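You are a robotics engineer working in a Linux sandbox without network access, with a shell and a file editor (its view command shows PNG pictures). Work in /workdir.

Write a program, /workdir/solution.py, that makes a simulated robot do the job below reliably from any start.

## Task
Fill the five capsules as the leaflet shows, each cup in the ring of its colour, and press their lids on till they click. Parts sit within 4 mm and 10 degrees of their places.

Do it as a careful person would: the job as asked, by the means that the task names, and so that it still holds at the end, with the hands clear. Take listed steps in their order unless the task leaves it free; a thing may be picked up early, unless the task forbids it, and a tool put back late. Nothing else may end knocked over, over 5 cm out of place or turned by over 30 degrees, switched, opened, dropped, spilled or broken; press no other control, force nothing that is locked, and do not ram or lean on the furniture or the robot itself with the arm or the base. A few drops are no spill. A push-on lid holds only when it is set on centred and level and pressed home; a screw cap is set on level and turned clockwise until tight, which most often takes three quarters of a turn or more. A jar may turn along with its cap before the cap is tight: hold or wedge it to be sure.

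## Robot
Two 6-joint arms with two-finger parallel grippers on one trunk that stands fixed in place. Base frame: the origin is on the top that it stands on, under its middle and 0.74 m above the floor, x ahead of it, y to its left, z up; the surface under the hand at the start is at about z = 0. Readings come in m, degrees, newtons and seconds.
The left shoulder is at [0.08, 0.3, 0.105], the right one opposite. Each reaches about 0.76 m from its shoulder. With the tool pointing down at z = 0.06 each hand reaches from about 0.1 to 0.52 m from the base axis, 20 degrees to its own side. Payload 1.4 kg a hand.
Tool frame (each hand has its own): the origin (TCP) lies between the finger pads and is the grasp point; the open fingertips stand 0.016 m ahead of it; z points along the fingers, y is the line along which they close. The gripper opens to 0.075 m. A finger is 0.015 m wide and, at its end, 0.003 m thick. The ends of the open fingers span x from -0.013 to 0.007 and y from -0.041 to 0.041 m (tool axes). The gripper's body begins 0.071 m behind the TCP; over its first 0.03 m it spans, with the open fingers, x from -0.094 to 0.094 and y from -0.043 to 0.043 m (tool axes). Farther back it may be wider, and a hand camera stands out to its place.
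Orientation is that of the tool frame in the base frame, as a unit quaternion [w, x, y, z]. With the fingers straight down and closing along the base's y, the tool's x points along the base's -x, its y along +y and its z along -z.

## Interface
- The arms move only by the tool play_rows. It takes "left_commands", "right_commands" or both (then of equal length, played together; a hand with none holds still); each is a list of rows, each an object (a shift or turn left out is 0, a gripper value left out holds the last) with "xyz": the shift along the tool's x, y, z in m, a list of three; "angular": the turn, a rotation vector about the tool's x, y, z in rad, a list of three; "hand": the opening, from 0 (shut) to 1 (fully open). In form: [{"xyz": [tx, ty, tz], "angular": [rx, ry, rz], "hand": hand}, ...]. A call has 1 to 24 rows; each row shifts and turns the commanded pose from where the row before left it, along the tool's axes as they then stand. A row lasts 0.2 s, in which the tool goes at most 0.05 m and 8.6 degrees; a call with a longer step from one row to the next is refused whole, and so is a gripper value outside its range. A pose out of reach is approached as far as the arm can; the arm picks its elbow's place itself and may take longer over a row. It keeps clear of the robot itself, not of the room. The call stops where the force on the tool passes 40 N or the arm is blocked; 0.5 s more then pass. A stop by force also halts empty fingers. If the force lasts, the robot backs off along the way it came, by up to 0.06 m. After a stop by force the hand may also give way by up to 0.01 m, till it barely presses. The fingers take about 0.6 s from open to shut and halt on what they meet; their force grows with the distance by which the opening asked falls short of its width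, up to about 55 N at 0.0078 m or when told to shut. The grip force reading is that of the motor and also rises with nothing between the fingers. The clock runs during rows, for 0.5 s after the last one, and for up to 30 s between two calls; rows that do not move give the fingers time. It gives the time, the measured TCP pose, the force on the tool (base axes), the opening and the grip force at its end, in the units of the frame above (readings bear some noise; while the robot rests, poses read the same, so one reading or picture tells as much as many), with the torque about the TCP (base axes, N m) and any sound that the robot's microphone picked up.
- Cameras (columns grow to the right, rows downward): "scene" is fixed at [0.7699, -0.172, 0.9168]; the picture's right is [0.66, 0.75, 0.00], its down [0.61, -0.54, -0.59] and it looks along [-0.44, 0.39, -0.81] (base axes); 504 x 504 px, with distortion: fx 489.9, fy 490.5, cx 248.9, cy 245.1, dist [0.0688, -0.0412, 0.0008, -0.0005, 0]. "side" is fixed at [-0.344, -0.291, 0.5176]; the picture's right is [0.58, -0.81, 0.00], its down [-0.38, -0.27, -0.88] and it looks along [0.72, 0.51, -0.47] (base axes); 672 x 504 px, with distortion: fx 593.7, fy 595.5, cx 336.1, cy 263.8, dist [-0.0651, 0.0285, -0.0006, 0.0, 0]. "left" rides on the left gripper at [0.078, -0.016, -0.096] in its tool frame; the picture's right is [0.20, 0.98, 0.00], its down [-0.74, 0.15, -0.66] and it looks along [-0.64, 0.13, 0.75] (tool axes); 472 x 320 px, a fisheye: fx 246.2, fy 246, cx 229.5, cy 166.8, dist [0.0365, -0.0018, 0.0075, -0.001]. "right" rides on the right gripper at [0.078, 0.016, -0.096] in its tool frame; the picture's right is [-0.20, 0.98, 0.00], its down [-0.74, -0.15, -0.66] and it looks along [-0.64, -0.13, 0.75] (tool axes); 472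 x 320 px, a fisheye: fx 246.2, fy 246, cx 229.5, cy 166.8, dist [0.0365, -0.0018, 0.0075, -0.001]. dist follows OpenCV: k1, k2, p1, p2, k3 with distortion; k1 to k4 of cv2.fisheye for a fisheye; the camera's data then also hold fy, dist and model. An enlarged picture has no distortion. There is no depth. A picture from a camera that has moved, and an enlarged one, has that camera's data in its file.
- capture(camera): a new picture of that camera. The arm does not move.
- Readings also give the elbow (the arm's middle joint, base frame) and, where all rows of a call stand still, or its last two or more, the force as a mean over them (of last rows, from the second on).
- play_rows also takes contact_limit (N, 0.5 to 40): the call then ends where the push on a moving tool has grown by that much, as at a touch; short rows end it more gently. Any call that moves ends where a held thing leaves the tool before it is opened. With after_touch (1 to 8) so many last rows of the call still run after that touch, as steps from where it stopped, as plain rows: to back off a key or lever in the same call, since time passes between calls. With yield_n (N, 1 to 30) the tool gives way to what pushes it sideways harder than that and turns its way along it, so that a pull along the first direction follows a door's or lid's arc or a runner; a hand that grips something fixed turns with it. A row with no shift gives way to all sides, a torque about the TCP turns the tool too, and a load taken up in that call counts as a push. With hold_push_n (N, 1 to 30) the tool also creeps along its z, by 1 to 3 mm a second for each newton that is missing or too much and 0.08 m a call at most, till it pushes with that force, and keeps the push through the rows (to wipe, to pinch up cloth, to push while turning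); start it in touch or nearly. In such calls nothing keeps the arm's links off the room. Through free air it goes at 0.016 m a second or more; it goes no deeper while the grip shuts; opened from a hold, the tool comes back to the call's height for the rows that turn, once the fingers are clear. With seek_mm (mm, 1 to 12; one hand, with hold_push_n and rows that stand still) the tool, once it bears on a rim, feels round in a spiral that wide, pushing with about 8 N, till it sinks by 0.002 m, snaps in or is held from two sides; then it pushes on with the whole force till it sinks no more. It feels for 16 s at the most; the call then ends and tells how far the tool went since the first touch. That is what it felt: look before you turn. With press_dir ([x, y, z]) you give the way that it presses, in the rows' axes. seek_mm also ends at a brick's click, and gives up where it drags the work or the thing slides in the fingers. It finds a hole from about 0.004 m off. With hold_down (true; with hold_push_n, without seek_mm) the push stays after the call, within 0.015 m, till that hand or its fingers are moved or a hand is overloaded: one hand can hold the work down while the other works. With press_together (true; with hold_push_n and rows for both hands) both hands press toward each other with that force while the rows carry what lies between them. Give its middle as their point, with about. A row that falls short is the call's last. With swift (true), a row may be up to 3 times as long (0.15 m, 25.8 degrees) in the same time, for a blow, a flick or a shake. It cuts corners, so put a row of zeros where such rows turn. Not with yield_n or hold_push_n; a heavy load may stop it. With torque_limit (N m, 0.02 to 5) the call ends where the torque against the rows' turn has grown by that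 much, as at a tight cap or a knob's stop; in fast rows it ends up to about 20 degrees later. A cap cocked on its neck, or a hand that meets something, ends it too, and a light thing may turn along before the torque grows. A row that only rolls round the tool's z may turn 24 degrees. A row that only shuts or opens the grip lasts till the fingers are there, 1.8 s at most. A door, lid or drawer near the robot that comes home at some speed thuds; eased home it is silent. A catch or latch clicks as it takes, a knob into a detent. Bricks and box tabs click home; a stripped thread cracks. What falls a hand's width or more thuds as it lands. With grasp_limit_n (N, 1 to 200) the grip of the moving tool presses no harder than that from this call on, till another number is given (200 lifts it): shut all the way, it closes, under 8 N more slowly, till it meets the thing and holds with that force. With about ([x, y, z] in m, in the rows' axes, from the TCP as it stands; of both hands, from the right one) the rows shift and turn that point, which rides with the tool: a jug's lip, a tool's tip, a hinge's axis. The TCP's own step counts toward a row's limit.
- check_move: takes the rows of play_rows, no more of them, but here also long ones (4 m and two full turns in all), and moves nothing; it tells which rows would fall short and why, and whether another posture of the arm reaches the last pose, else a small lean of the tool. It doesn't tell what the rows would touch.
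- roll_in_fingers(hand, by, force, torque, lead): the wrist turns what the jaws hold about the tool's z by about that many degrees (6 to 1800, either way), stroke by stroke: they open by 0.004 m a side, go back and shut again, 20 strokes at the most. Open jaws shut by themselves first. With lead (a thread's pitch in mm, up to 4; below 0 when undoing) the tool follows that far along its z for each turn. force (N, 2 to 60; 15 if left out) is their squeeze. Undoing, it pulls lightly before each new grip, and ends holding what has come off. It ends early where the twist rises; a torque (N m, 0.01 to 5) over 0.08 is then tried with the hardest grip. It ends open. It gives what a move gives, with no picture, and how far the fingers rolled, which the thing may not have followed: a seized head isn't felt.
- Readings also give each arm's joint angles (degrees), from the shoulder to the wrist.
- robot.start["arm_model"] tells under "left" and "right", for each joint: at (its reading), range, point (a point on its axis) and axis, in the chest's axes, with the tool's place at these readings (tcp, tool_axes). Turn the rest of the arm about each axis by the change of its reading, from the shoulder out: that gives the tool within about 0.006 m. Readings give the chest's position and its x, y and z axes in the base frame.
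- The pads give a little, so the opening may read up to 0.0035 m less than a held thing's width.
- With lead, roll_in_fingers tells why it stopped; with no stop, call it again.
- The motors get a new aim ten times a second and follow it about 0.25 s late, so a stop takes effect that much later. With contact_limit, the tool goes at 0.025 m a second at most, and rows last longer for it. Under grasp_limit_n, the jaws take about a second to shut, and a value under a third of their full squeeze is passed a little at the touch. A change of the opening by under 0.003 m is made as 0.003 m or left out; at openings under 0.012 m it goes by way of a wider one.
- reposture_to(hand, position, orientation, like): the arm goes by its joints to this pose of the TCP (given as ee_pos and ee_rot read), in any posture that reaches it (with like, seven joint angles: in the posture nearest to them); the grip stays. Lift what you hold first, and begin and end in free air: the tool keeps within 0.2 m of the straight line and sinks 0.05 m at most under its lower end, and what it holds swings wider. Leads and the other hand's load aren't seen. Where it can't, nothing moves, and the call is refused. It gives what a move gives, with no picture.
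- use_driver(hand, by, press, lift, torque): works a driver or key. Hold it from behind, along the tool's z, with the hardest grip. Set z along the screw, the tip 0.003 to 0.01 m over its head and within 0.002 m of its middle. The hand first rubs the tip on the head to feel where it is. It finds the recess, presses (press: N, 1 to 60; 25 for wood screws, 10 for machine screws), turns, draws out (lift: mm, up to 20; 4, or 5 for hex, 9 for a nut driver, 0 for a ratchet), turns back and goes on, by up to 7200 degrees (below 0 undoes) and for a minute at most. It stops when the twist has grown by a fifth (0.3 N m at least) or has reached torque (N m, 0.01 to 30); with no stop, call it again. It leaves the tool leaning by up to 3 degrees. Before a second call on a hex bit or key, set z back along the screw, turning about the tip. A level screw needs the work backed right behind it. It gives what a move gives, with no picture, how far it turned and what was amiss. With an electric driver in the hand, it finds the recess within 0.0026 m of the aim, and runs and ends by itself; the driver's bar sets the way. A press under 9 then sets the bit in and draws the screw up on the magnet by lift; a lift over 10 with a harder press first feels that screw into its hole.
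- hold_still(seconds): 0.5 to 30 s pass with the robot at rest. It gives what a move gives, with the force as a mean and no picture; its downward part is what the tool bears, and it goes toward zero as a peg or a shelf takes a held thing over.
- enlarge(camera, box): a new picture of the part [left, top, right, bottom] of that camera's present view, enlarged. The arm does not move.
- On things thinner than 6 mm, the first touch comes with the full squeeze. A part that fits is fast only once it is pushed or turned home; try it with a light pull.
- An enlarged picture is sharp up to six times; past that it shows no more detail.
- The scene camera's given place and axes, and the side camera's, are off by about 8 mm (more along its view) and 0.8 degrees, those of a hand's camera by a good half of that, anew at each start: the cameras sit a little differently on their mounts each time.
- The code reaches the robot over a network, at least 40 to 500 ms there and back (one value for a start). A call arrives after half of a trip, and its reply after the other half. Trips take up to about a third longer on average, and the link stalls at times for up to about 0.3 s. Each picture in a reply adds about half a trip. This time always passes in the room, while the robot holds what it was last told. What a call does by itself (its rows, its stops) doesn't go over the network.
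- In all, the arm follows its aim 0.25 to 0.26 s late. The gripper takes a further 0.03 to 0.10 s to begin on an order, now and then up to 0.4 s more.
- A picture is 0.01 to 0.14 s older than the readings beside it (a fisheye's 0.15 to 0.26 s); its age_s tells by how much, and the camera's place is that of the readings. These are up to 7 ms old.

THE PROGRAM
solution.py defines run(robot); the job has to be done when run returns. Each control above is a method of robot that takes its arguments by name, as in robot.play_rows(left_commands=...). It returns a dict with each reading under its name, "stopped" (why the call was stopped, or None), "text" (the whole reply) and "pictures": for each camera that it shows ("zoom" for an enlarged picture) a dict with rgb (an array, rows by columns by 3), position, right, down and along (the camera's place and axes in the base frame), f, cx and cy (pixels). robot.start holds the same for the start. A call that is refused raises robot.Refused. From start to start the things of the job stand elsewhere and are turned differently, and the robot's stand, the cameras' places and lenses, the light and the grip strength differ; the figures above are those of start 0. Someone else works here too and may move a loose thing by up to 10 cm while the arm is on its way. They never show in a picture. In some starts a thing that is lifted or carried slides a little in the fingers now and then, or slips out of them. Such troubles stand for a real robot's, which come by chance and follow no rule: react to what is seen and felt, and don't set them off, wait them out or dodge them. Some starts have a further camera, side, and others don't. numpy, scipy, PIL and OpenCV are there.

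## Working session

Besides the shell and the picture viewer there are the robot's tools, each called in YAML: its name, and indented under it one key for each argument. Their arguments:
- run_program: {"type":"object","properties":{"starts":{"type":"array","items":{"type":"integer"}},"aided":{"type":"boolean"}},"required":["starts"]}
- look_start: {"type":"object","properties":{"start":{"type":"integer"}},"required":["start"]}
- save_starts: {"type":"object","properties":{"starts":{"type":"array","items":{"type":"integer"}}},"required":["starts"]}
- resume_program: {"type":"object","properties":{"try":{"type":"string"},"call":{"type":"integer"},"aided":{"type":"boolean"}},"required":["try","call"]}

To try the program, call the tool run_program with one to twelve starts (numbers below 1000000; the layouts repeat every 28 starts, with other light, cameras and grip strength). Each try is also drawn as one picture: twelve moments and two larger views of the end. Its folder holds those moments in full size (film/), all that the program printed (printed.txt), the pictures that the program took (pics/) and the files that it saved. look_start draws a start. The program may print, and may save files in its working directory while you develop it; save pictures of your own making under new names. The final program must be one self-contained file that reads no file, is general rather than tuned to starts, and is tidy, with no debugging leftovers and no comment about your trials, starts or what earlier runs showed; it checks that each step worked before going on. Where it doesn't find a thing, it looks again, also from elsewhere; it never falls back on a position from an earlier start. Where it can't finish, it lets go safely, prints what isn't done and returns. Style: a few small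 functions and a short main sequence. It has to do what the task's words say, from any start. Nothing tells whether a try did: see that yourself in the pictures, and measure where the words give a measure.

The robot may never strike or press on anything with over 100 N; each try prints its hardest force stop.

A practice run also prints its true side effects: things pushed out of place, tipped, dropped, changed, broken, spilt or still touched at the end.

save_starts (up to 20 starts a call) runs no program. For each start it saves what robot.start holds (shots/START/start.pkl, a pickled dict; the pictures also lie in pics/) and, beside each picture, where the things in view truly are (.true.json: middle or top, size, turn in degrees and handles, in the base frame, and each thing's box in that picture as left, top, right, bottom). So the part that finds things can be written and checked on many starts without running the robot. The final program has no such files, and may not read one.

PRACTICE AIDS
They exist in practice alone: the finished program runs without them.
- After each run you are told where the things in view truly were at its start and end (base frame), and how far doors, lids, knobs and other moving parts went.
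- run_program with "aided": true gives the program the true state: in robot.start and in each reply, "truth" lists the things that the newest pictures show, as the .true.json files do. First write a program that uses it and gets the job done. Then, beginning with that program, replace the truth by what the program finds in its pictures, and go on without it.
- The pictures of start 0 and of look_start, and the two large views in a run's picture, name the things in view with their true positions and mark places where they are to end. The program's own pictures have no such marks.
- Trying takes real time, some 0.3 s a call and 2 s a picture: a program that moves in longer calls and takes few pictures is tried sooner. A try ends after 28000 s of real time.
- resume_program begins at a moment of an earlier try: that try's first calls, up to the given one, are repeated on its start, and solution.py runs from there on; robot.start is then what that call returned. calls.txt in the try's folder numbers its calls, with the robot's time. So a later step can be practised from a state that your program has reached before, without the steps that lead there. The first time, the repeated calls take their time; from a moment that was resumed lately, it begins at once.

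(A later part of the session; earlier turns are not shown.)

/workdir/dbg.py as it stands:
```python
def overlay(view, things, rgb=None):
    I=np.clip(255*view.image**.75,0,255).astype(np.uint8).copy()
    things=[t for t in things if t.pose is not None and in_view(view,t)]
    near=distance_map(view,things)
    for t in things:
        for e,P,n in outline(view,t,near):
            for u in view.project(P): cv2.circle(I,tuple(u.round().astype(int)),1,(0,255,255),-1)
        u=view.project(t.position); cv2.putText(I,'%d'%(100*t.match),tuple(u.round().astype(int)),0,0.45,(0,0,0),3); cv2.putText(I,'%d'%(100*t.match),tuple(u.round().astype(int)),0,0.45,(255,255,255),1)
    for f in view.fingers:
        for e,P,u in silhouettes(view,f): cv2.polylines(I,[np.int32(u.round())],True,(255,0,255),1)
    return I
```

```bash
cd /workdir && ls && wc -l p1_vision.py p2_arm.py p3_job.py dbg.py dev.py main.py && cat p1_vision.py
```

```text
ba.py
dbg.py
dev.py
fingfit.py
lib0.py
main.py
mk.sh
mont.py
mounts.pkl
old
p1_vision.py
p2_arm.py
p3_job.py
pics
poses.pkl
replay.py
runs
shapefit.py
sheet.py
shots
solution.py
start0
t4.py
t5.py
t6.py
t7.py
t8.py
v
vis0.py
  409 p1_vision.py
  211 p2_arm.py
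  254 p3_job.py
   11 dbg.py
   65 dev.py
   26 main.py
  976 total
"""Fill the five capsules as the leaflet shows: cups into rings, toys into cups, lids pressed on.

The left arm does the job. Its readings are some degrees off, so every move is guided by its hand
camera: outline models of the parts are fitted to each picture, which tells both where the parts
are and where the fingers truly are. Shapes are given in mm, all else in m and degrees.
"""
import itertools
from dataclasses import dataclass

import cv2
import numpy as np
from scipy.spatial.transform import Rotation

LEAFLET = {'pink': 'die', 'blue': 'car', 'green': 'duck', 'yellow': 'ball', 'red': 'star'}
MM = 0.001
BOARD, PLATE = 0.006, 0.0288          # heights of the board's top and of the holder's plate
CUP_FLOOR, LID_SEAT = 0.0024, 0.0243   # above a cup's foot
FULL_OPENING = 0.075


# ---------------------------------------------------------------- geometry

def turn(vector):
    return cv2.Rodrigues(np.asarray(vector, float))[0]


def turn_of(matrix):
    return Rotation.from_matrix(matrix[:3, :3]).as_rotvec()


def about_z(degrees):
    return turn([0, 0, np.radians(degrees)])


def pose_of(position, axes=np.eye(3)):
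    pose = np.eye(4)
    pose[:3, :3], pose[:3, 3] = axes, position
    return pose


def nudged(pose, step, pivot=None):
    """The pose shifted by step[:3] and turned by step[3:] about the pivot, in the outer axes."""
    pivot = pose[:3, 3] if pivot is None else pivot
    rotation = turn(step[3:])
    return pose_of(pivot + step[:3] + rotation @ (pose[:3, 3] - pivot), rotation @ pose[:3, :3])


def difference(to, origin):
    """The step that nudges one pose into another."""
    return np.r_[to[:3, 3] - origin[:3, 3], turn_of(to[:3, :3] @ origin[:3, :3].T)]


def raised(pose, height):
    return nudged(pose, np.array([0, 0, height, 0, 0, 0]))


def placed(pose, points):
    return points @ pose[:3, :3].T + pose[:3, 3]


def yaw_of(pose):
    return np.degrees(np.arctan2(pose[1, 0], pose[0, 0]))


def wrapped(degrees, period=360):
    return (degrees + period / 2) % period - period / 2


def spread(xy, z, tilt, yaw):
    """How far a pose may be off, from mm and degrees."""
    return np.r_[np.array([xy, xy, z]) * MM, np.radians([tilt, tilt, yaw])]


# ---------------------------------------------------------------- shapes of the parts

def lathe(profile, at=(0, 0, 0), squash=1, count=40):
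    angle = np.linspace(0, 2 * np.pi, count, endpoint=False)
    return np.vstack([np.c_[r * np.cos(angle), squash * r * np.sin(angle), np.full(count, z)]
                      for r, z in profile]) + at


def sphere(radius, at):
    return lathe([(radius * np.sin(a), radius * np.cos(a)) for a in np.linspace(0, np.pi, 14)], at, count=28)


def block(size, at, rounding=1.0):
    corners = np.array([(x, y, z) for x in (-1, 1) for y in (-1, 1) for z in (-1, 1)])
    facets = np.maximum(corners[1:], 0) / np.linalg.norm(np.maximum(corners[1:], 0), axis=1)[:, None]
    return (corners[:, None] * (np.array(size) / 2 + rounding * (facets - 1))).reshape(-1, 3) + at


def star_point(degrees):
    corners = [(x, y, z) for x, y in ((0, 0), (3.9, 5.4), (0, 13.1), (-3.9, 5.4)) for z in (0, 14.3)]
    return np.array(corners) @ about_z(degrees).T


@dataclass
class Shape:
    parts: list                 # (kind of edge, corners of a convex piece)
    radius: float
    height: float
    symmetry: float = 0         # the turn after which it looks the same; 0 if round
    width: float = 0            # between the fingers
    grip: tuple = (0, 0, 0)     # where the middle between the fingertips goes
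    headings: tuple = tuple(range(0, 360, 15))
    drop: float = 0             # height from which it is let go, as the fingers don't fit deeper into a cup
    lowest: float = -1          # the outline below this height is too faint to use


SHAPES = {
    'ring': Shape([('rim', lathe([(28.36, 0), (28.36, 12.2)])), ('hole', lathe([(24.52, 0)])),
                   ('hole', lathe([(24.52, 11)]))], 28.4, 12.2),
    'cup': Shape([('rim', lathe([(14, 0), (19, 2), (22.5, 6), (23.92, 13), (23.92, 24.3)])),
                  ('rim', lathe([(21.5, 24.3), (21.5, 27.7), (20.5, 29)])), ('mouth', lathe([(18.83, 29)]))],
                 24, 29, width=48, grip=(0, 0, 17), lowest=10.5),
    'lid': Shape([('shell', lathe([(24.1, 0.5), (24.04, 12.2), (23.4, 15), (22.1, 17.4), (20.2, 19.6), (17.6, 21.4),
                                   (14.5, 23), (10.9, 24.3), (7.2, 25.2), (3.5, 25.8), (0, 26.05)]))],
                 24, 26, width=48, grip=(0, 0, 5)),
    'ball': Shape([('rim', sphere(11.88, (0, 0, 11.7)))], 12, 23.6, width=24, grip=(0, 0, 8.5), drop=15),
    'die': Shape([('rim', block((18.2, 18.2, 18.3), (0, 0, 9.15), 2.1))],
                 11, 18.3, 90, 18, (0, 0, 12), (0, 90, 180, 270), 6),
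    'car': Shape([('rim', block((24.4, 12, 6.5), (0, 0, 7.15))), ('rim', block((13.4, 11.3, 8.3), (-2.1, 0, 12.15)))],
                 12, 16.3, 360, 15, (0, 0, 10), (0, 180), 5),
    'duck': Shape([('rim', lathe([(8.2, 0), (11.8, 6.5), (8.6, 12.3)], (-0.4, 0, 0), 0.77, 20)),
                   ('rim', sphere(5.84, (4.7, 0, 17.1)))], 11, 23, 360, 12, (3.5, 0, 14), (0, 180), 5),
    'star': Shape([('rim', star_point(72 * k)) for k in range(5)],
                  12, 14.3, 72, 25, (0, 0, 8.5), tuple(range(0, 360, 36)), 17),
}
TOY_COLOURS = {'ball': 'orange', 'die': 'white', 'car': 'red', 'duck': 'yellow', 'star': 'purple'}
HUES = {'red': (-4.5, 13, .45), 'orange': (14, 28, .72), 'yellow': (38, 57, .5), 'green': (62, 150, .25),
        'blue': (218, 256, .3), 'purple': (258, 305, .42), 'pink': (-42, -4.5, .25), 'wood': (18, 38, .22)}


def finger_shape(opening):
    """Both fingers in the tool frame; a level is (distance from the tip, back edge, thickness)."""
    levels = [(0, -5.4, 2.5), (24, -25, 6.8), (55, -50, 26), (70, -60, 34)]
    corners = [[(x, opening / MM / 2 + 0.24 + y, 16 - up) for x in (7, back) for y in (0, thick)]
               for up, back, thick in levels]
    return Shape([('rim', np.array(a + b) * (1, side, 1)) for side in (-1, 1) for a, b in zip(corners, corners[1:])],
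                 0, 0)


@dataclass(eq=False)
class Thing:
    name: str
    colour: str
    shape: Shape
    floor: float = BOARD
    pose: np.ndarray = None     # of the middle of its foot; None while its place isn't known
    match: float = 0            # share of its outline that the last picture confirmed
    cover: float = 0            # share of its outline along which its colour was seen
    shown: float = 0            # share of its outline that wasn't hidden in it

    @property
    def position(self):
        return self.pose[:3, 3]


# ---------------------------------------------------------------- pictures

def sample(image, pixels):
    pixels = pixels.astype(np.float32)
    return cv2.remap(image, pixels[..., 0], pixels[..., 1], cv2.INTER_LINEAR, borderMode=cv2.BORDER_CONSTANT)


class View:
    """An enlarged picture of the hand camera, with a mask for each colour and the camera's pose."""

    def __init__(self, shot, white):
        self.image = cv2.GaussianBlur(shot['rgb'].astype(np.float32), (0, 0), 0.8) / np.float32(255 * white)
        hue, saturation, value = cv2.split(cv2.cvtColor(self.image, cv2.COLOR_RGB2HSV))
        masks = {name: ((hue - low) % 360 < high - low) & (saturation > least) & (value > .04)
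                 for name, (low, high, least) in HUES.items()}
        masks['white'] = (saturation < .27) & (value > .13)
        masks['milky'] = masks['white'] & (value > .3) & (self.image[..., 2] > 1.05 * self.image[..., 0])
        masks['dark'] = (saturation < .45) & (value < .27)
        self.masks = {name: mask.astype(np.float32) for name, mask in masks.items()}
        self.size, self.focal, self.centre = len(value), shot['f'], np.array([shot['cx'], shot['cy']])
        axes = np.array([shot['right'], shot['down'], shot['along']]).T
        self.pose = pose_of(shot['position'], turn(turn_of(axes)))
        self.fingers = []

    def local(self, points):
        return (points - self.pose[:3, 3]) @ self.pose[:3, :3]

    def project(self, points):
        local = self.local(points)
        return local[..., :2] / np.maximum(local[..., 2:], 0.02) * self.focal + self.centre


def white_of(rgb):
    """The colour of grey in a picture of the grey fingers."""
    pixels = cv2.blur(rgb.astype(np.float32), (5, 5)).reshape(-1, 3) + 1
    shade = pixels.mean(1)
    tint = pixels / shade[:, None]
    fingers = np.median(tint[shade < np.percentile(shade, 12)], axis=0)
    return np.median(tint[np.abs(tint - fingers).max(1) < 0.06], axis=0)


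def within(polygon, pixels, margin):
    side = np.roll(polygon, -1, 0) - polygon
    normal = side[:, ::-1] * (1, -1) / (np.linalg.norm(side, axis=1)[:, None] + 1e-9)
    return (pixels @ normal.T - (polygon * normal).sum(1)).max(1) < margin


def silhouettes(view, thing):
    """For each piece of a thing: its kind of edge and its corners round the outline, in space and in pixels."""
    pieces = []
    for edge, corners in thing.shape.parts:
        points = placed(thing.pose, corners * MM)
        pixels = view.project(points)
        order = cv2.convexHull(pixels.astype(np.float32), returnPoints=False)[:, 0]
        pieces.append((edge, points[order], pixels[order]))
    return pieces


def distance_map(view, things):
    """For each pixel, how far off the nearest thing is; one sees on into a cup's mouth."""
    nearest = np.full((view.size, view.size), 9, np.float32)
    for thing in things + view.fingers:
        layer, distance = np.full_like(nearest, 9), 0 if thing in view.fingers else distance_to(view, thing)
        for edge, _, pixels in silhouettes(view, thing):
            polygon = np.int32(pixels.round())
            cv2.fillConvexPoly(layer, polygon, {'hole': 9, 'mouth': distance + 0.02}.get(edge, distance))
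            if edge in ('rim', 'shell'):
                cv2.polylines(layer, [polygon], True, distance, 9 if distance == 0 else 5)
        np.minimum(nearest, layer, out=nearest)
    return nearest


def distance_to(view, thing):
    middle = thing.position + (0, 0, thing.shape.height * MM / 2)
    return float(np.linalg.norm(view.local(middle))) + (0.03 if thing.shape is SHAPES['ring'] else 0)


def in_view(view, thing):
    depth = view.local(thing.position)[2]
    return depth > 0.05 and np.abs(view.project(thing.position) - view.size / 2).max() < view.size / 2 + 12 / depth


def outline(view, thing, nearest):
    """Visible points along a thing's outline, as a list of (kind of edge, points, normals away from its colour)."""
    pieces, visible, whole = silhouettes(view, thing), [], 0
    for edge, corners, polygon in pieces:
        side = np.roll(polygon, -1, 0) - polygon
        length = np.linalg.norm(side, axis=1) + 1e-9
        run = np.r_[0, np.cumsum(length)]
        along = np.arange(1, run[-1], np.clip(run[-1] / 80, 2.5, 8))
        k = np.searchsorted(run, along) - 1
        points = corners[k] + ((along - run[k]) / length[k])[:, None] * (np.roll(corners, -1, 0) - corners)[k]
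        normals = (side[:, ::-1] * (1, -1) / length[:, None])[k] * (-1 if edge in ('hole', 'mouth') else 1)
        pixels = view.project(points)
        keep = (points - thing.position) @ thing.pose[:3, 2] > thing.shape.lowest * MM
        for other_edge, _, other in pieces:
            if other is not polygon and other_edge == edge:
                keep &= within(other, pixels, -0.5) if edge == 'hole' else ~within(other, pixels, 0.5)
        whole += keep.sum()
        column, row = np.clip(pixels, 0, view.size - 1).astype(int).T
        keep &= np.abs(pixels - view.size / 2).max(1) < view.size / 2 - 8
        keep &= nearest[row, column] > distance_to(view, thing) - 0.001
        if keep.any():
            visible.append((edge, points[keep], normals[keep]))
    thing.shown = sum(len(points) for _, points, _ in visible) / max(whole, 1)
    return visible


def find_edges(view, colour, edge, points, normals, reach):
    """How many pixels along each normal the colour's edge truly lies (nan where there is none),
    and whether the colour is there on the inner and on the outer side."""
    band = int(round(3 * MM * view.focal / view.local(points)[:, 2].mean())) if edge == 'shell' else 0
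    steps, count = np.arange(-2 * reach - 12 - band, 2 * reach + 7) / 2, 4 * reach + 1
    line = view.project(points)[:, None] + steps[:, None] * normals[:, None]
    across = (normals[:, ::-1] * (-1.2, 1.2))[:, None]
    shade, mask = sum(sample(view.image, line + k * across) for k in (-1, 0, 1)) / 3, sample(view.masks[colour], line)
    inside, outside = np.maximum(mask[:, 6:6 + count], 0.7 * mask[:, :count]), mask[:, -count:]
    outer, inner = shade[:, 14:-4], shade[:, 10:-8]
    change = (outer - inner) / (0.04 + (outer + inner).mean(2, keepdims=True) / 2)
    if edge == 'mouth':
        strength = 1.7 * np.maximum(-change.mean(2), 0)
        inside, outside = np.maximum(inside, outside), 0 * outside
        score = strength * inside
    else:
        contrast = np.linalg.norm(change, axis=2)
        strength = contrast[:, band:]
        score = strength + contrast[:, :count] / 2 if band else strength
        score = score * inside * (1 - outside * (0.5 if band else 1))
    rows, best = np.arange(len(points)), np.clip(score.argmax(1), 1, count - 2)
    for _ in range(2 if band else 1):
        here = strength[rows, best]
        best = np.clip(best + (strength[rows, best + 1] > here) - (strength[rows, best - 1] > here), 1, count - 2)
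    before, peak, after = (strength[rows, best + k] for k in (-1, 0, 1))
    offset = best / 2 - reach + (before - after) / 4 / np.minimum(before - 2 * peak + after, -1e-6)
    offset[(peak < np.maximum(before, after)) | (peak < 0.09) | (score.max(1) < 0.07)] = np.nan
    return offset, inside[:, 2 * reach] > 0.5, outside[:, 2 * reach] > 0.5


EDGE_WEIGHT = 0.2


def fit(view, spreads, camera_spread, scenery=(), reaches=(10, 10, 6, 6, 4, 3, 3), axes=np.eye(3)):
    """Move the camera and the things (keys of spreads) till their outlines lie on the picture's edges."""
    things = list(spreads)
    prior = 1 / np.concatenate([spreads[thing] for thing in things] + [camera_spread]) ** 2
    total, pivot = np.zeros(len(prior)), placed(view.pose, np.array([0, 0, 0.125]))
    nearest = distance_map(view, list(scenery))
    for reach in reaches:
        curvature, pull = np.diag(prior), -prior * total
        for k, thing in enumerate(things):
            slots, counts = np.r_[6 * k:6 * k + 6, -6:0], np.array([0, 0, 0, 1e-6])
            for edge, points, normals in outline(view, thing, nearest):
                offset, inside, outside = find_edges(view, thing.colour, edge, points, normals, reach)
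                weight = np.nan_to_num(EDGE_WEIGHT / (1 + (4 * offset / reach) ** 2))
                local = view.local(points)
                slope = np.c_[normals, -(normals * local[:, :2]).sum(1) / local[:, 2]] * view.focal / local[:, 2:]
                slope = slope @ view.pose[:3, :3].T
                rows = np.c_[slope @ axes, np.cross(points - thing.position, slope) @ axes,
                             -slope, -np.cross(points - pivot, slope)]
                curvature[np.ix_(slots, slots)] += rows.T @ (rows * weight[:, None])
                pull[slots] += rows.T @ (weight * np.nan_to_num(offset))
                hit = np.abs(offset) < 1.3
                counts += hit.sum(), inside.sum(), np.sum(inside & outside & ~hit), len(points)
            hits, coloured, blended, _ = counts / counts[3]
            thing.match, thing.cover = hits / max(1 - blended, 0.7), coloured
        step = np.linalg.solve(curvature, pull)
        total += step
        view.pose = nudged(view.pose, step[-6:], pivot)
        for thing, own in zip(things, step.reshape(-1, 2, 3)):
            thing.pose = nudged(thing.pose, (own @ axes.T).ravel())
            if np.abs(own[0]).max() > 2 * MM or np.abs(step[-6:-3]).max() > 2 * MM:
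                nearest = None
        nearest = distance_map(view, list(scenery)) if nearest is None else nearest


def align(view, things, reach):
    """Shift the camera sideways, by reach at most, to where the things' colours fit best."""
    span = np.linspace(-reach, reach, 25)
    shifts = np.stack(np.meshgrid(span, span, [0]), -1).reshape(-1, 1, 3)
    score, nearest = -3 * np.linalg.norm(shifts[:, 0], axis=1) / reach, distance_map(view, things)
    for thing in things:
        mask = cv2.blur(view.masks[seeking_colour(thing)], (5, 5))
        for edge, points, normals in outline(view, thing, nearest):
            if edge != 'mouth':
                pixels = view.project(points[::2] + shifts)
                score += (sample(mask, pixels - 5 * normals[::2]) - sample(mask, pixels + 5 * normals[::2])).sum(1)
    view.pose[:3, 3] -= shifts[score.argmax(), 0]


def seeking_colour(thing):
    return 'milky' if thing.shape is SHAPES['lid'] else thing.colour


def board_in(view):
    """Mask of the wooden board with all that stands on it."""
    wood = cv2.morphologyEx(np.uint8(view.masks['wood']), cv2.MORPH_OPEN, np.ones((3, 3)))
    contours = cv2.findContours(wood, cv2.RETR_EXTERNAL, cv2.CHAIN_APPROX_SIMPLE)[0]
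    mask = np.zeros(wood.shape, np.float32)
    if contours:
        cv2.fillConvexPoly(mask, cv2.convexHull(max(contours, key=cv2.contourArea)), 1)
    return mask


def likely_spots(view, thing, mask):
    """Places on a thing's floor where a patch of the mask has about its size, the likeliest first."""
    shape, cell = thing.shape, 2
    span = np.arange(-150, 151) * cell * MM
    ground = np.stack(np.meshgrid(span + view.pose[0, 3], span + view.pose[1, 3], [thing.floor]), -1)[:, :, 0]
    plan = sample(mask, view.project(ground + (0, 0, shape.height * MM / 2)))
    plan *= (view.local(ground)[..., 2] > 0.05) & (np.linalg.norm(view.local(ground), axis=2) < 0.33)
    radius = np.hypot(*np.mgrid[-24:25, -24:25]) * cell
    if shape is SHAPES['ring']:
        on, off = np.abs(radius - 26.5) < 2.5, (radius < 16) | (np.abs(radius - 40) < 3)
    else:
        on, off = radius < 0.65 * shape.radius, np.abs(radius - shape.radius - shape.height / 2 - 3) < 3
    score = cv2.filter2D(plan, -1, on / on.sum() - off / off.sum())
    score = cv2.GaussianBlur(score, (0, 0), 1.5)
    peaks = (score == cv2.dilate(score, np.ones((11, 11)))) & (score > 0.35)
    return ground[peaks][np.argsort(-score[peaks])][:4]


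FIXED = spread(1e-3, 1e-3, 1e-3, 1e-3)


def best_fit(view, thing, poses, freedom, scenery):
    """Fit a thing from each of these poses and keep the best; an earlier one wins a near tie."""
    best = (0, 0, None)
    for pose in poses:
        thing.pose = pose
        fit(view, {thing: freedom}, FIXED, scenery, (12, 8, 6, 4, 3, 3))
        if thing.shown > 0.6 and thing.match > best[0] + 0.04:
            best = (thing.match, thing.shown, thing.pose)
    thing.match, thing.shown, thing.pose = best


def turned_poses(thing, position, yaw):
    turns = sorted(np.arange(-thing.shape.symmetry / 2, thing.shape.symmetry / 2, 18), key=abs)
    return [pose_of(position, about_z(yaw + extra)) for extra in turns or [0]]


def search(view, thing, known, region, yaw):
    """Look for a thing in a region of the picture where no known thing is; its pose stays None if it isn't there."""
    free = distance_map(view, [other for other in known if other.shape is not SHAPES['ring']]) > 8
    spots = likely_spots(view, thing, view.masks[seeking_colour(thing)] * region * free)
    poses = [pose for spot in spots for pose in turned_poses(thing, spot, yaw)]
    best_fit(view, thing, poses, spread(10, 6, 0.1, 20), known)
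    if thing.match < 0.55:
        thing.pose = None
        return
    ray = thing.position - view.pose[:3, 3]
    thing.pose[:3, 3] += ray * (thing.floor - thing.position[2]) / ray[2]
```

```bash
cd /workdir && cat p2_arm.py
```

```text
# ---------------------------------------------------------------- the arm

class Trouble(Exception):
    """A step didn't work out."""


def hand_axes(heading, tilt):
    """Fingers down, leaning by tilt towards the heading; the camera is on the side away from it."""
    return about_z(heading) @ turn([0, -np.radians(tilt), 0]) @ np.diag([-1., 1, -1])


def likeness(poses, others):
    a, b = (np.array([np.r_[p[:3, 3] / 0.35, p[:3, :3].ravel() / 2.5] for p in group]) for group in (poses, others))
    return np.exp(-((a[:, None] - b) ** 2).sum(2))


class Arm:
    """The left arm, moved in the frame of the fitted parts; it learns how far its readings are off that frame."""
    JOINTS = [0, 1, 3, 4, 5, 6]
    STICTION = np.radians([0.5, 1.3, 1.2, 1.15, 0.95, 0.9])   # by which each joint trails its command
    SCATTER = np.radians([0.13, 0.13, 0.25, 0.08, 0.08, 0.1])  # with which it comes to rest
    SLACK = np.radians([5, 5, 36, 5, 5, 8])                   # kept from the joints' ends and a stretched elbow

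    def __init__(self, robot):
        model, chest = robot.start['arm_model']['left'], np.array(robot.start['chest position'])
        self.robot, self.reading = robot, robot.start
        self.rest = np.radians(model['at'])[self.JOINTS]
        self.limits = np.radians(model['range'])[self.JOINTS].T
        self.points = np.array(model['point'])[self.JOINTS] + chest
        self.axes = np.array([axis / np.linalg.norm(axis) for axis in np.array(model['axis'])[self.JOINTS]])
        self.rest_pose = pose_of(model['tcp'] + chest, turn(turn_of(np.array(model['tool_axes']).T)))
        self.command = self.goal = self.read_pose()
        self.lag = np.array([-self.STICTION, self.STICTION])
        self.backlash, self.slop = np.zeros(6), np.zeros(6)   # the gears' play, and where in it each joint stands
        self.seen_at, self.errors, self.weights = [], [], None

    def read_pose(self):
        w, x, y, z = self.reading['left_ee_rot']
        return pose_of(self.reading['left_ee_pos'], Rotation.from_quat([x, y, z, w]).as_matrix())

    def motors(self):
        return self.inverse(self.read_pose(), np.radians(self.reading['left_joint angles'])[self.JOINTS])[0]

    def joints(self):
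        return self.motors() + self.slop

    def with_slop(self, read_pose):
        return nudged(read_pose, self.forward(self.motors())[1] @ self.slop)

    @property
    def pose(self):
        return nudged(self.with_slop(self.read_pose()), self.error_at(self.goal))

    @property
    def opening(self):
        return self.reading['left_opening']

    def learn(self, true_pose, read_pose):
        self.goal = true_pose
        self.seen_at.append(true_pose)
        self.errors.append(difference(true_pose, self.with_slop(read_pose)))
        kernel = 1 + likeness(self.seen_at, self.seen_at)
        self.weights = np.linalg.solve(kernel + 0.02 * np.eye(len(kernel)), self.errors)

    def error_at(self, pose):
        """A smooth fit to all errors seen so far, which passes through the last one."""
        if not self.errors:
            return np.zeros(6)
        alike = likeness([pose, self.seen_at[-1]], self.seen_at)
        there, last = (1 + alike) @ self.weights
        return there + (self.errors[-1] - last) * alike[0, -1] ** 6

    def as_read(self, pose):
        return nudged(pose, -self.error_at(pose))

    def forward(self, joints):
        """The tool's pose and its Jacobian."""
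        chain, axes, points = np.eye(4), [], []
        for axis, point, angle in zip(self.axes, self.points, joints - self.rest):
            axes.append(chain[:3, :3] @ axis)
            points.append(placed(chain, point))
            chain = chain @ nudged(np.eye(4), np.r_[0, 0, 0, axis * angle], point)
        pose = chain @ self.rest_pose
        return pose, np.c_[np.cross(axes, pose[:3, 3] - points), axes].T

    def inverse(self, pose, joints):
        """The joints that come nearest to a pose, and by how much they miss it."""
        scale = np.array([1, 1, 1, 0.2, 0.2, 0.2])
        for _ in range(30):
            reached, jacobian = self.forward(joints)
            miss, jacobian = difference(pose, reached) * scale, jacobian * scale[:, None]
            if np.linalg.norm(miss) < 1e-5:
                break
            step = np.linalg.solve(jacobian.T @ jacobian + 1e-5 * np.eye(6), jacobian.T @ miss)
            joints = np.clip(joints + step * min(1, 0.4 / np.abs(step).max()), *self.limits)
        return joints, np.linalg.norm(miss)

    def reaches(self, pose):
        joints, miss = self.inverse(self.as_read(pose), self.rest)
        slack = np.minimum(joints - self.limits[0], self.limits[1] - joints)
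        return miss < MM and np.all(slack > self.SLACK)

    def azimuth(self, position):
        return bearing(position - self.points[0])

    def within_reach(self, pose):
        """The pose, leant outward as far as the arm needs to get there."""
        axis = about_z(self.azimuth(pose[:3, 3])) @ [0, -1, 0]
        for lean in range(0, 40, 3):
            leant = nudged(pose, np.r_[0, 0, 0, axis * np.radians(lean)])
            if self.reaches(leant):
                return leant
        raise Trouble('that is out of reach')

    def play(self, commands, **options):
        """Take the commanded pose through these poses, then let the arm come to rest."""
        rows = []
        for command in commands:
            step = difference(command, self.command)
            count = steps_for(step, 0.045, 8)
            for _ in range(count):
                shift, angular = step.reshape(2, 3) @ self.command[:3, :3] / count
                rows.append({'xyz': shift.tolist(), 'angular': angular.tolist()})
                self.command = nudged(self.command, step / count)
        rows += [{}, {}]
        for first in range(0, len(rows), 24):
            self.reading = self.robot.play_rows(left_commands=rows[first:first + 24], **options)
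            if self.reading['stopped']:
                reason = self.reading['stopped']
                self.relax()
                raise Trouble(reason)

    def relax(self):
        """Make the place where the arm stands its commanded one."""
        self.command = self.read_pose()
        self.reading = self.robot.reposture_to(hand='left', position=self.reading['left_ee_pos'],
                                               orientation=self.reading['left_ee_rot'],
                                               like=self.reading['left_joint angles'])

    def follow(self, path, free=True):
        """Go through these joint angles, commanding each joint ahead by as much as it trails."""
        start = self.joints()
        ahead, way, commands = self.inverse(self.command, start)[0] - start, np.zeros(6), []
        for joints, after in zip([start] + path, path):
            way = np.where(np.abs(after - joints) > np.radians(0.02), np.sign(after - joints), way)
            wanted = np.where(way > 0, self.lag[1], self.lag[0]) + way * self.backlash / 2
            if not commands:
                commands.append(joints + np.where(way * (0.7 * wanted - ahead) > 0, 0.7 * wanted, ahead))
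            ahead = np.where(way == 0, ahead, wanted)
            commands.append(after + ahead)
        self.play([self.forward(np.clip(joints, *self.limits))[0] for joints in commands])
        linked = start if len(path) == 1 else path[-1] - way * np.minimum(np.abs(path[-1] - path[-3:][0]), 0.02)
        self.slop = np.clip(linked - self.motors(), -self.backlash / 2, self.backlash / 2)
        if free:
            short = path[-1] + way * self.backlash / 2 - self.motors()
            self.lag += 0.6 * short * [way < 0, way > 0]
            self.lag = np.clip(self.lag, np.outer([-2, 0], self.STICTION), np.outer([0, 2], self.STICTION))

    def go(self, *goals, pace=0.03, free=True):
        """Move along straight lines; free is false if the hand may meet something."""
        path, here = [self.joints()], self.with_slop(self.read_pose())
        for goal in goals:
            step = difference(self.as_read(goal), here)
            count = steps_for(step, pace, 6)
            for share in [*np.arange(1, count) / count, *([1 - 0.3 / count] if goal is goals[-1] else []), 1]:
                path.append(self.inverse(nudged(here, step * share), path[-1])[0])
            here = nudged(here, step)
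        self.goal = goals[-1]
        self.follow(path[1:], free)

    def trim(self, goal, free=True):
        """A small move; joints that would add more scatter than they mend are left where they stick."""
        joints, miss = self.joints(), weighed(goal, difference(goal, self.pose))
        jacobian, options = weighed(goal, self.forward(joints)[1]), []
        for used in itertools.product((0, 1), repeat=6):
            step = np.linalg.lstsq(jacobian * used, miss, rcond=1e-6)[0]
            scatter = np.sum((jacobian * self.SCATTER * used) ** 2)
            options.append((np.sum((jacobian @ step - miss) ** 2) + scatter, step))
        self.goal = goal
        step = min(options, key=lambda option: option[0])[1]
        count = steps_for(miss * (1, 1, 1, 0, 0, 0), 0.003, 1)
        if step.any():
            self.follow([joints + step * (k + 1) / count for k in range(count)], free)

    def settle(self, goal, tolerance):
        """Go to a pose near by, and trim till the readings say that the arm is there."""
        if distance(goal, self.pose) > 5 * MM:
            self.go(goal, pace=0.01)
        for _ in range(4):
            if distance(goal, self.pose) > tolerance:
                self.trim(goal)

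    def grip(self, opening, force=20):
        rows = [{'hand': float(min(opening / FULL_OPENING, 1))}, {}]
        self.reading = self.robot.play_rows(left_commands=rows, grasp_limit_n=force)


def steps_for(step, shift, degrees):
    return max(1, int(np.ceil(max(np.linalg.norm(step[:3]) / shift, np.degrees(np.linalg.norm(step[3:])) / degrees))))


def weighed(tool, step):
    """A step of the tool as a shift at the fingertips, its height and its turn counting less."""
    shift = step[:3] + np.cross(step[3:], 0.02 * tool[:3, 2], axis=0)
    return np.diag([1, 1, 0.6, 0.03, 0.03, 0.02]) @ np.concatenate([shift, step[3:]])


def distance(tool, other):
    return np.linalg.norm(weighed(tool, difference(tool, other)))
```

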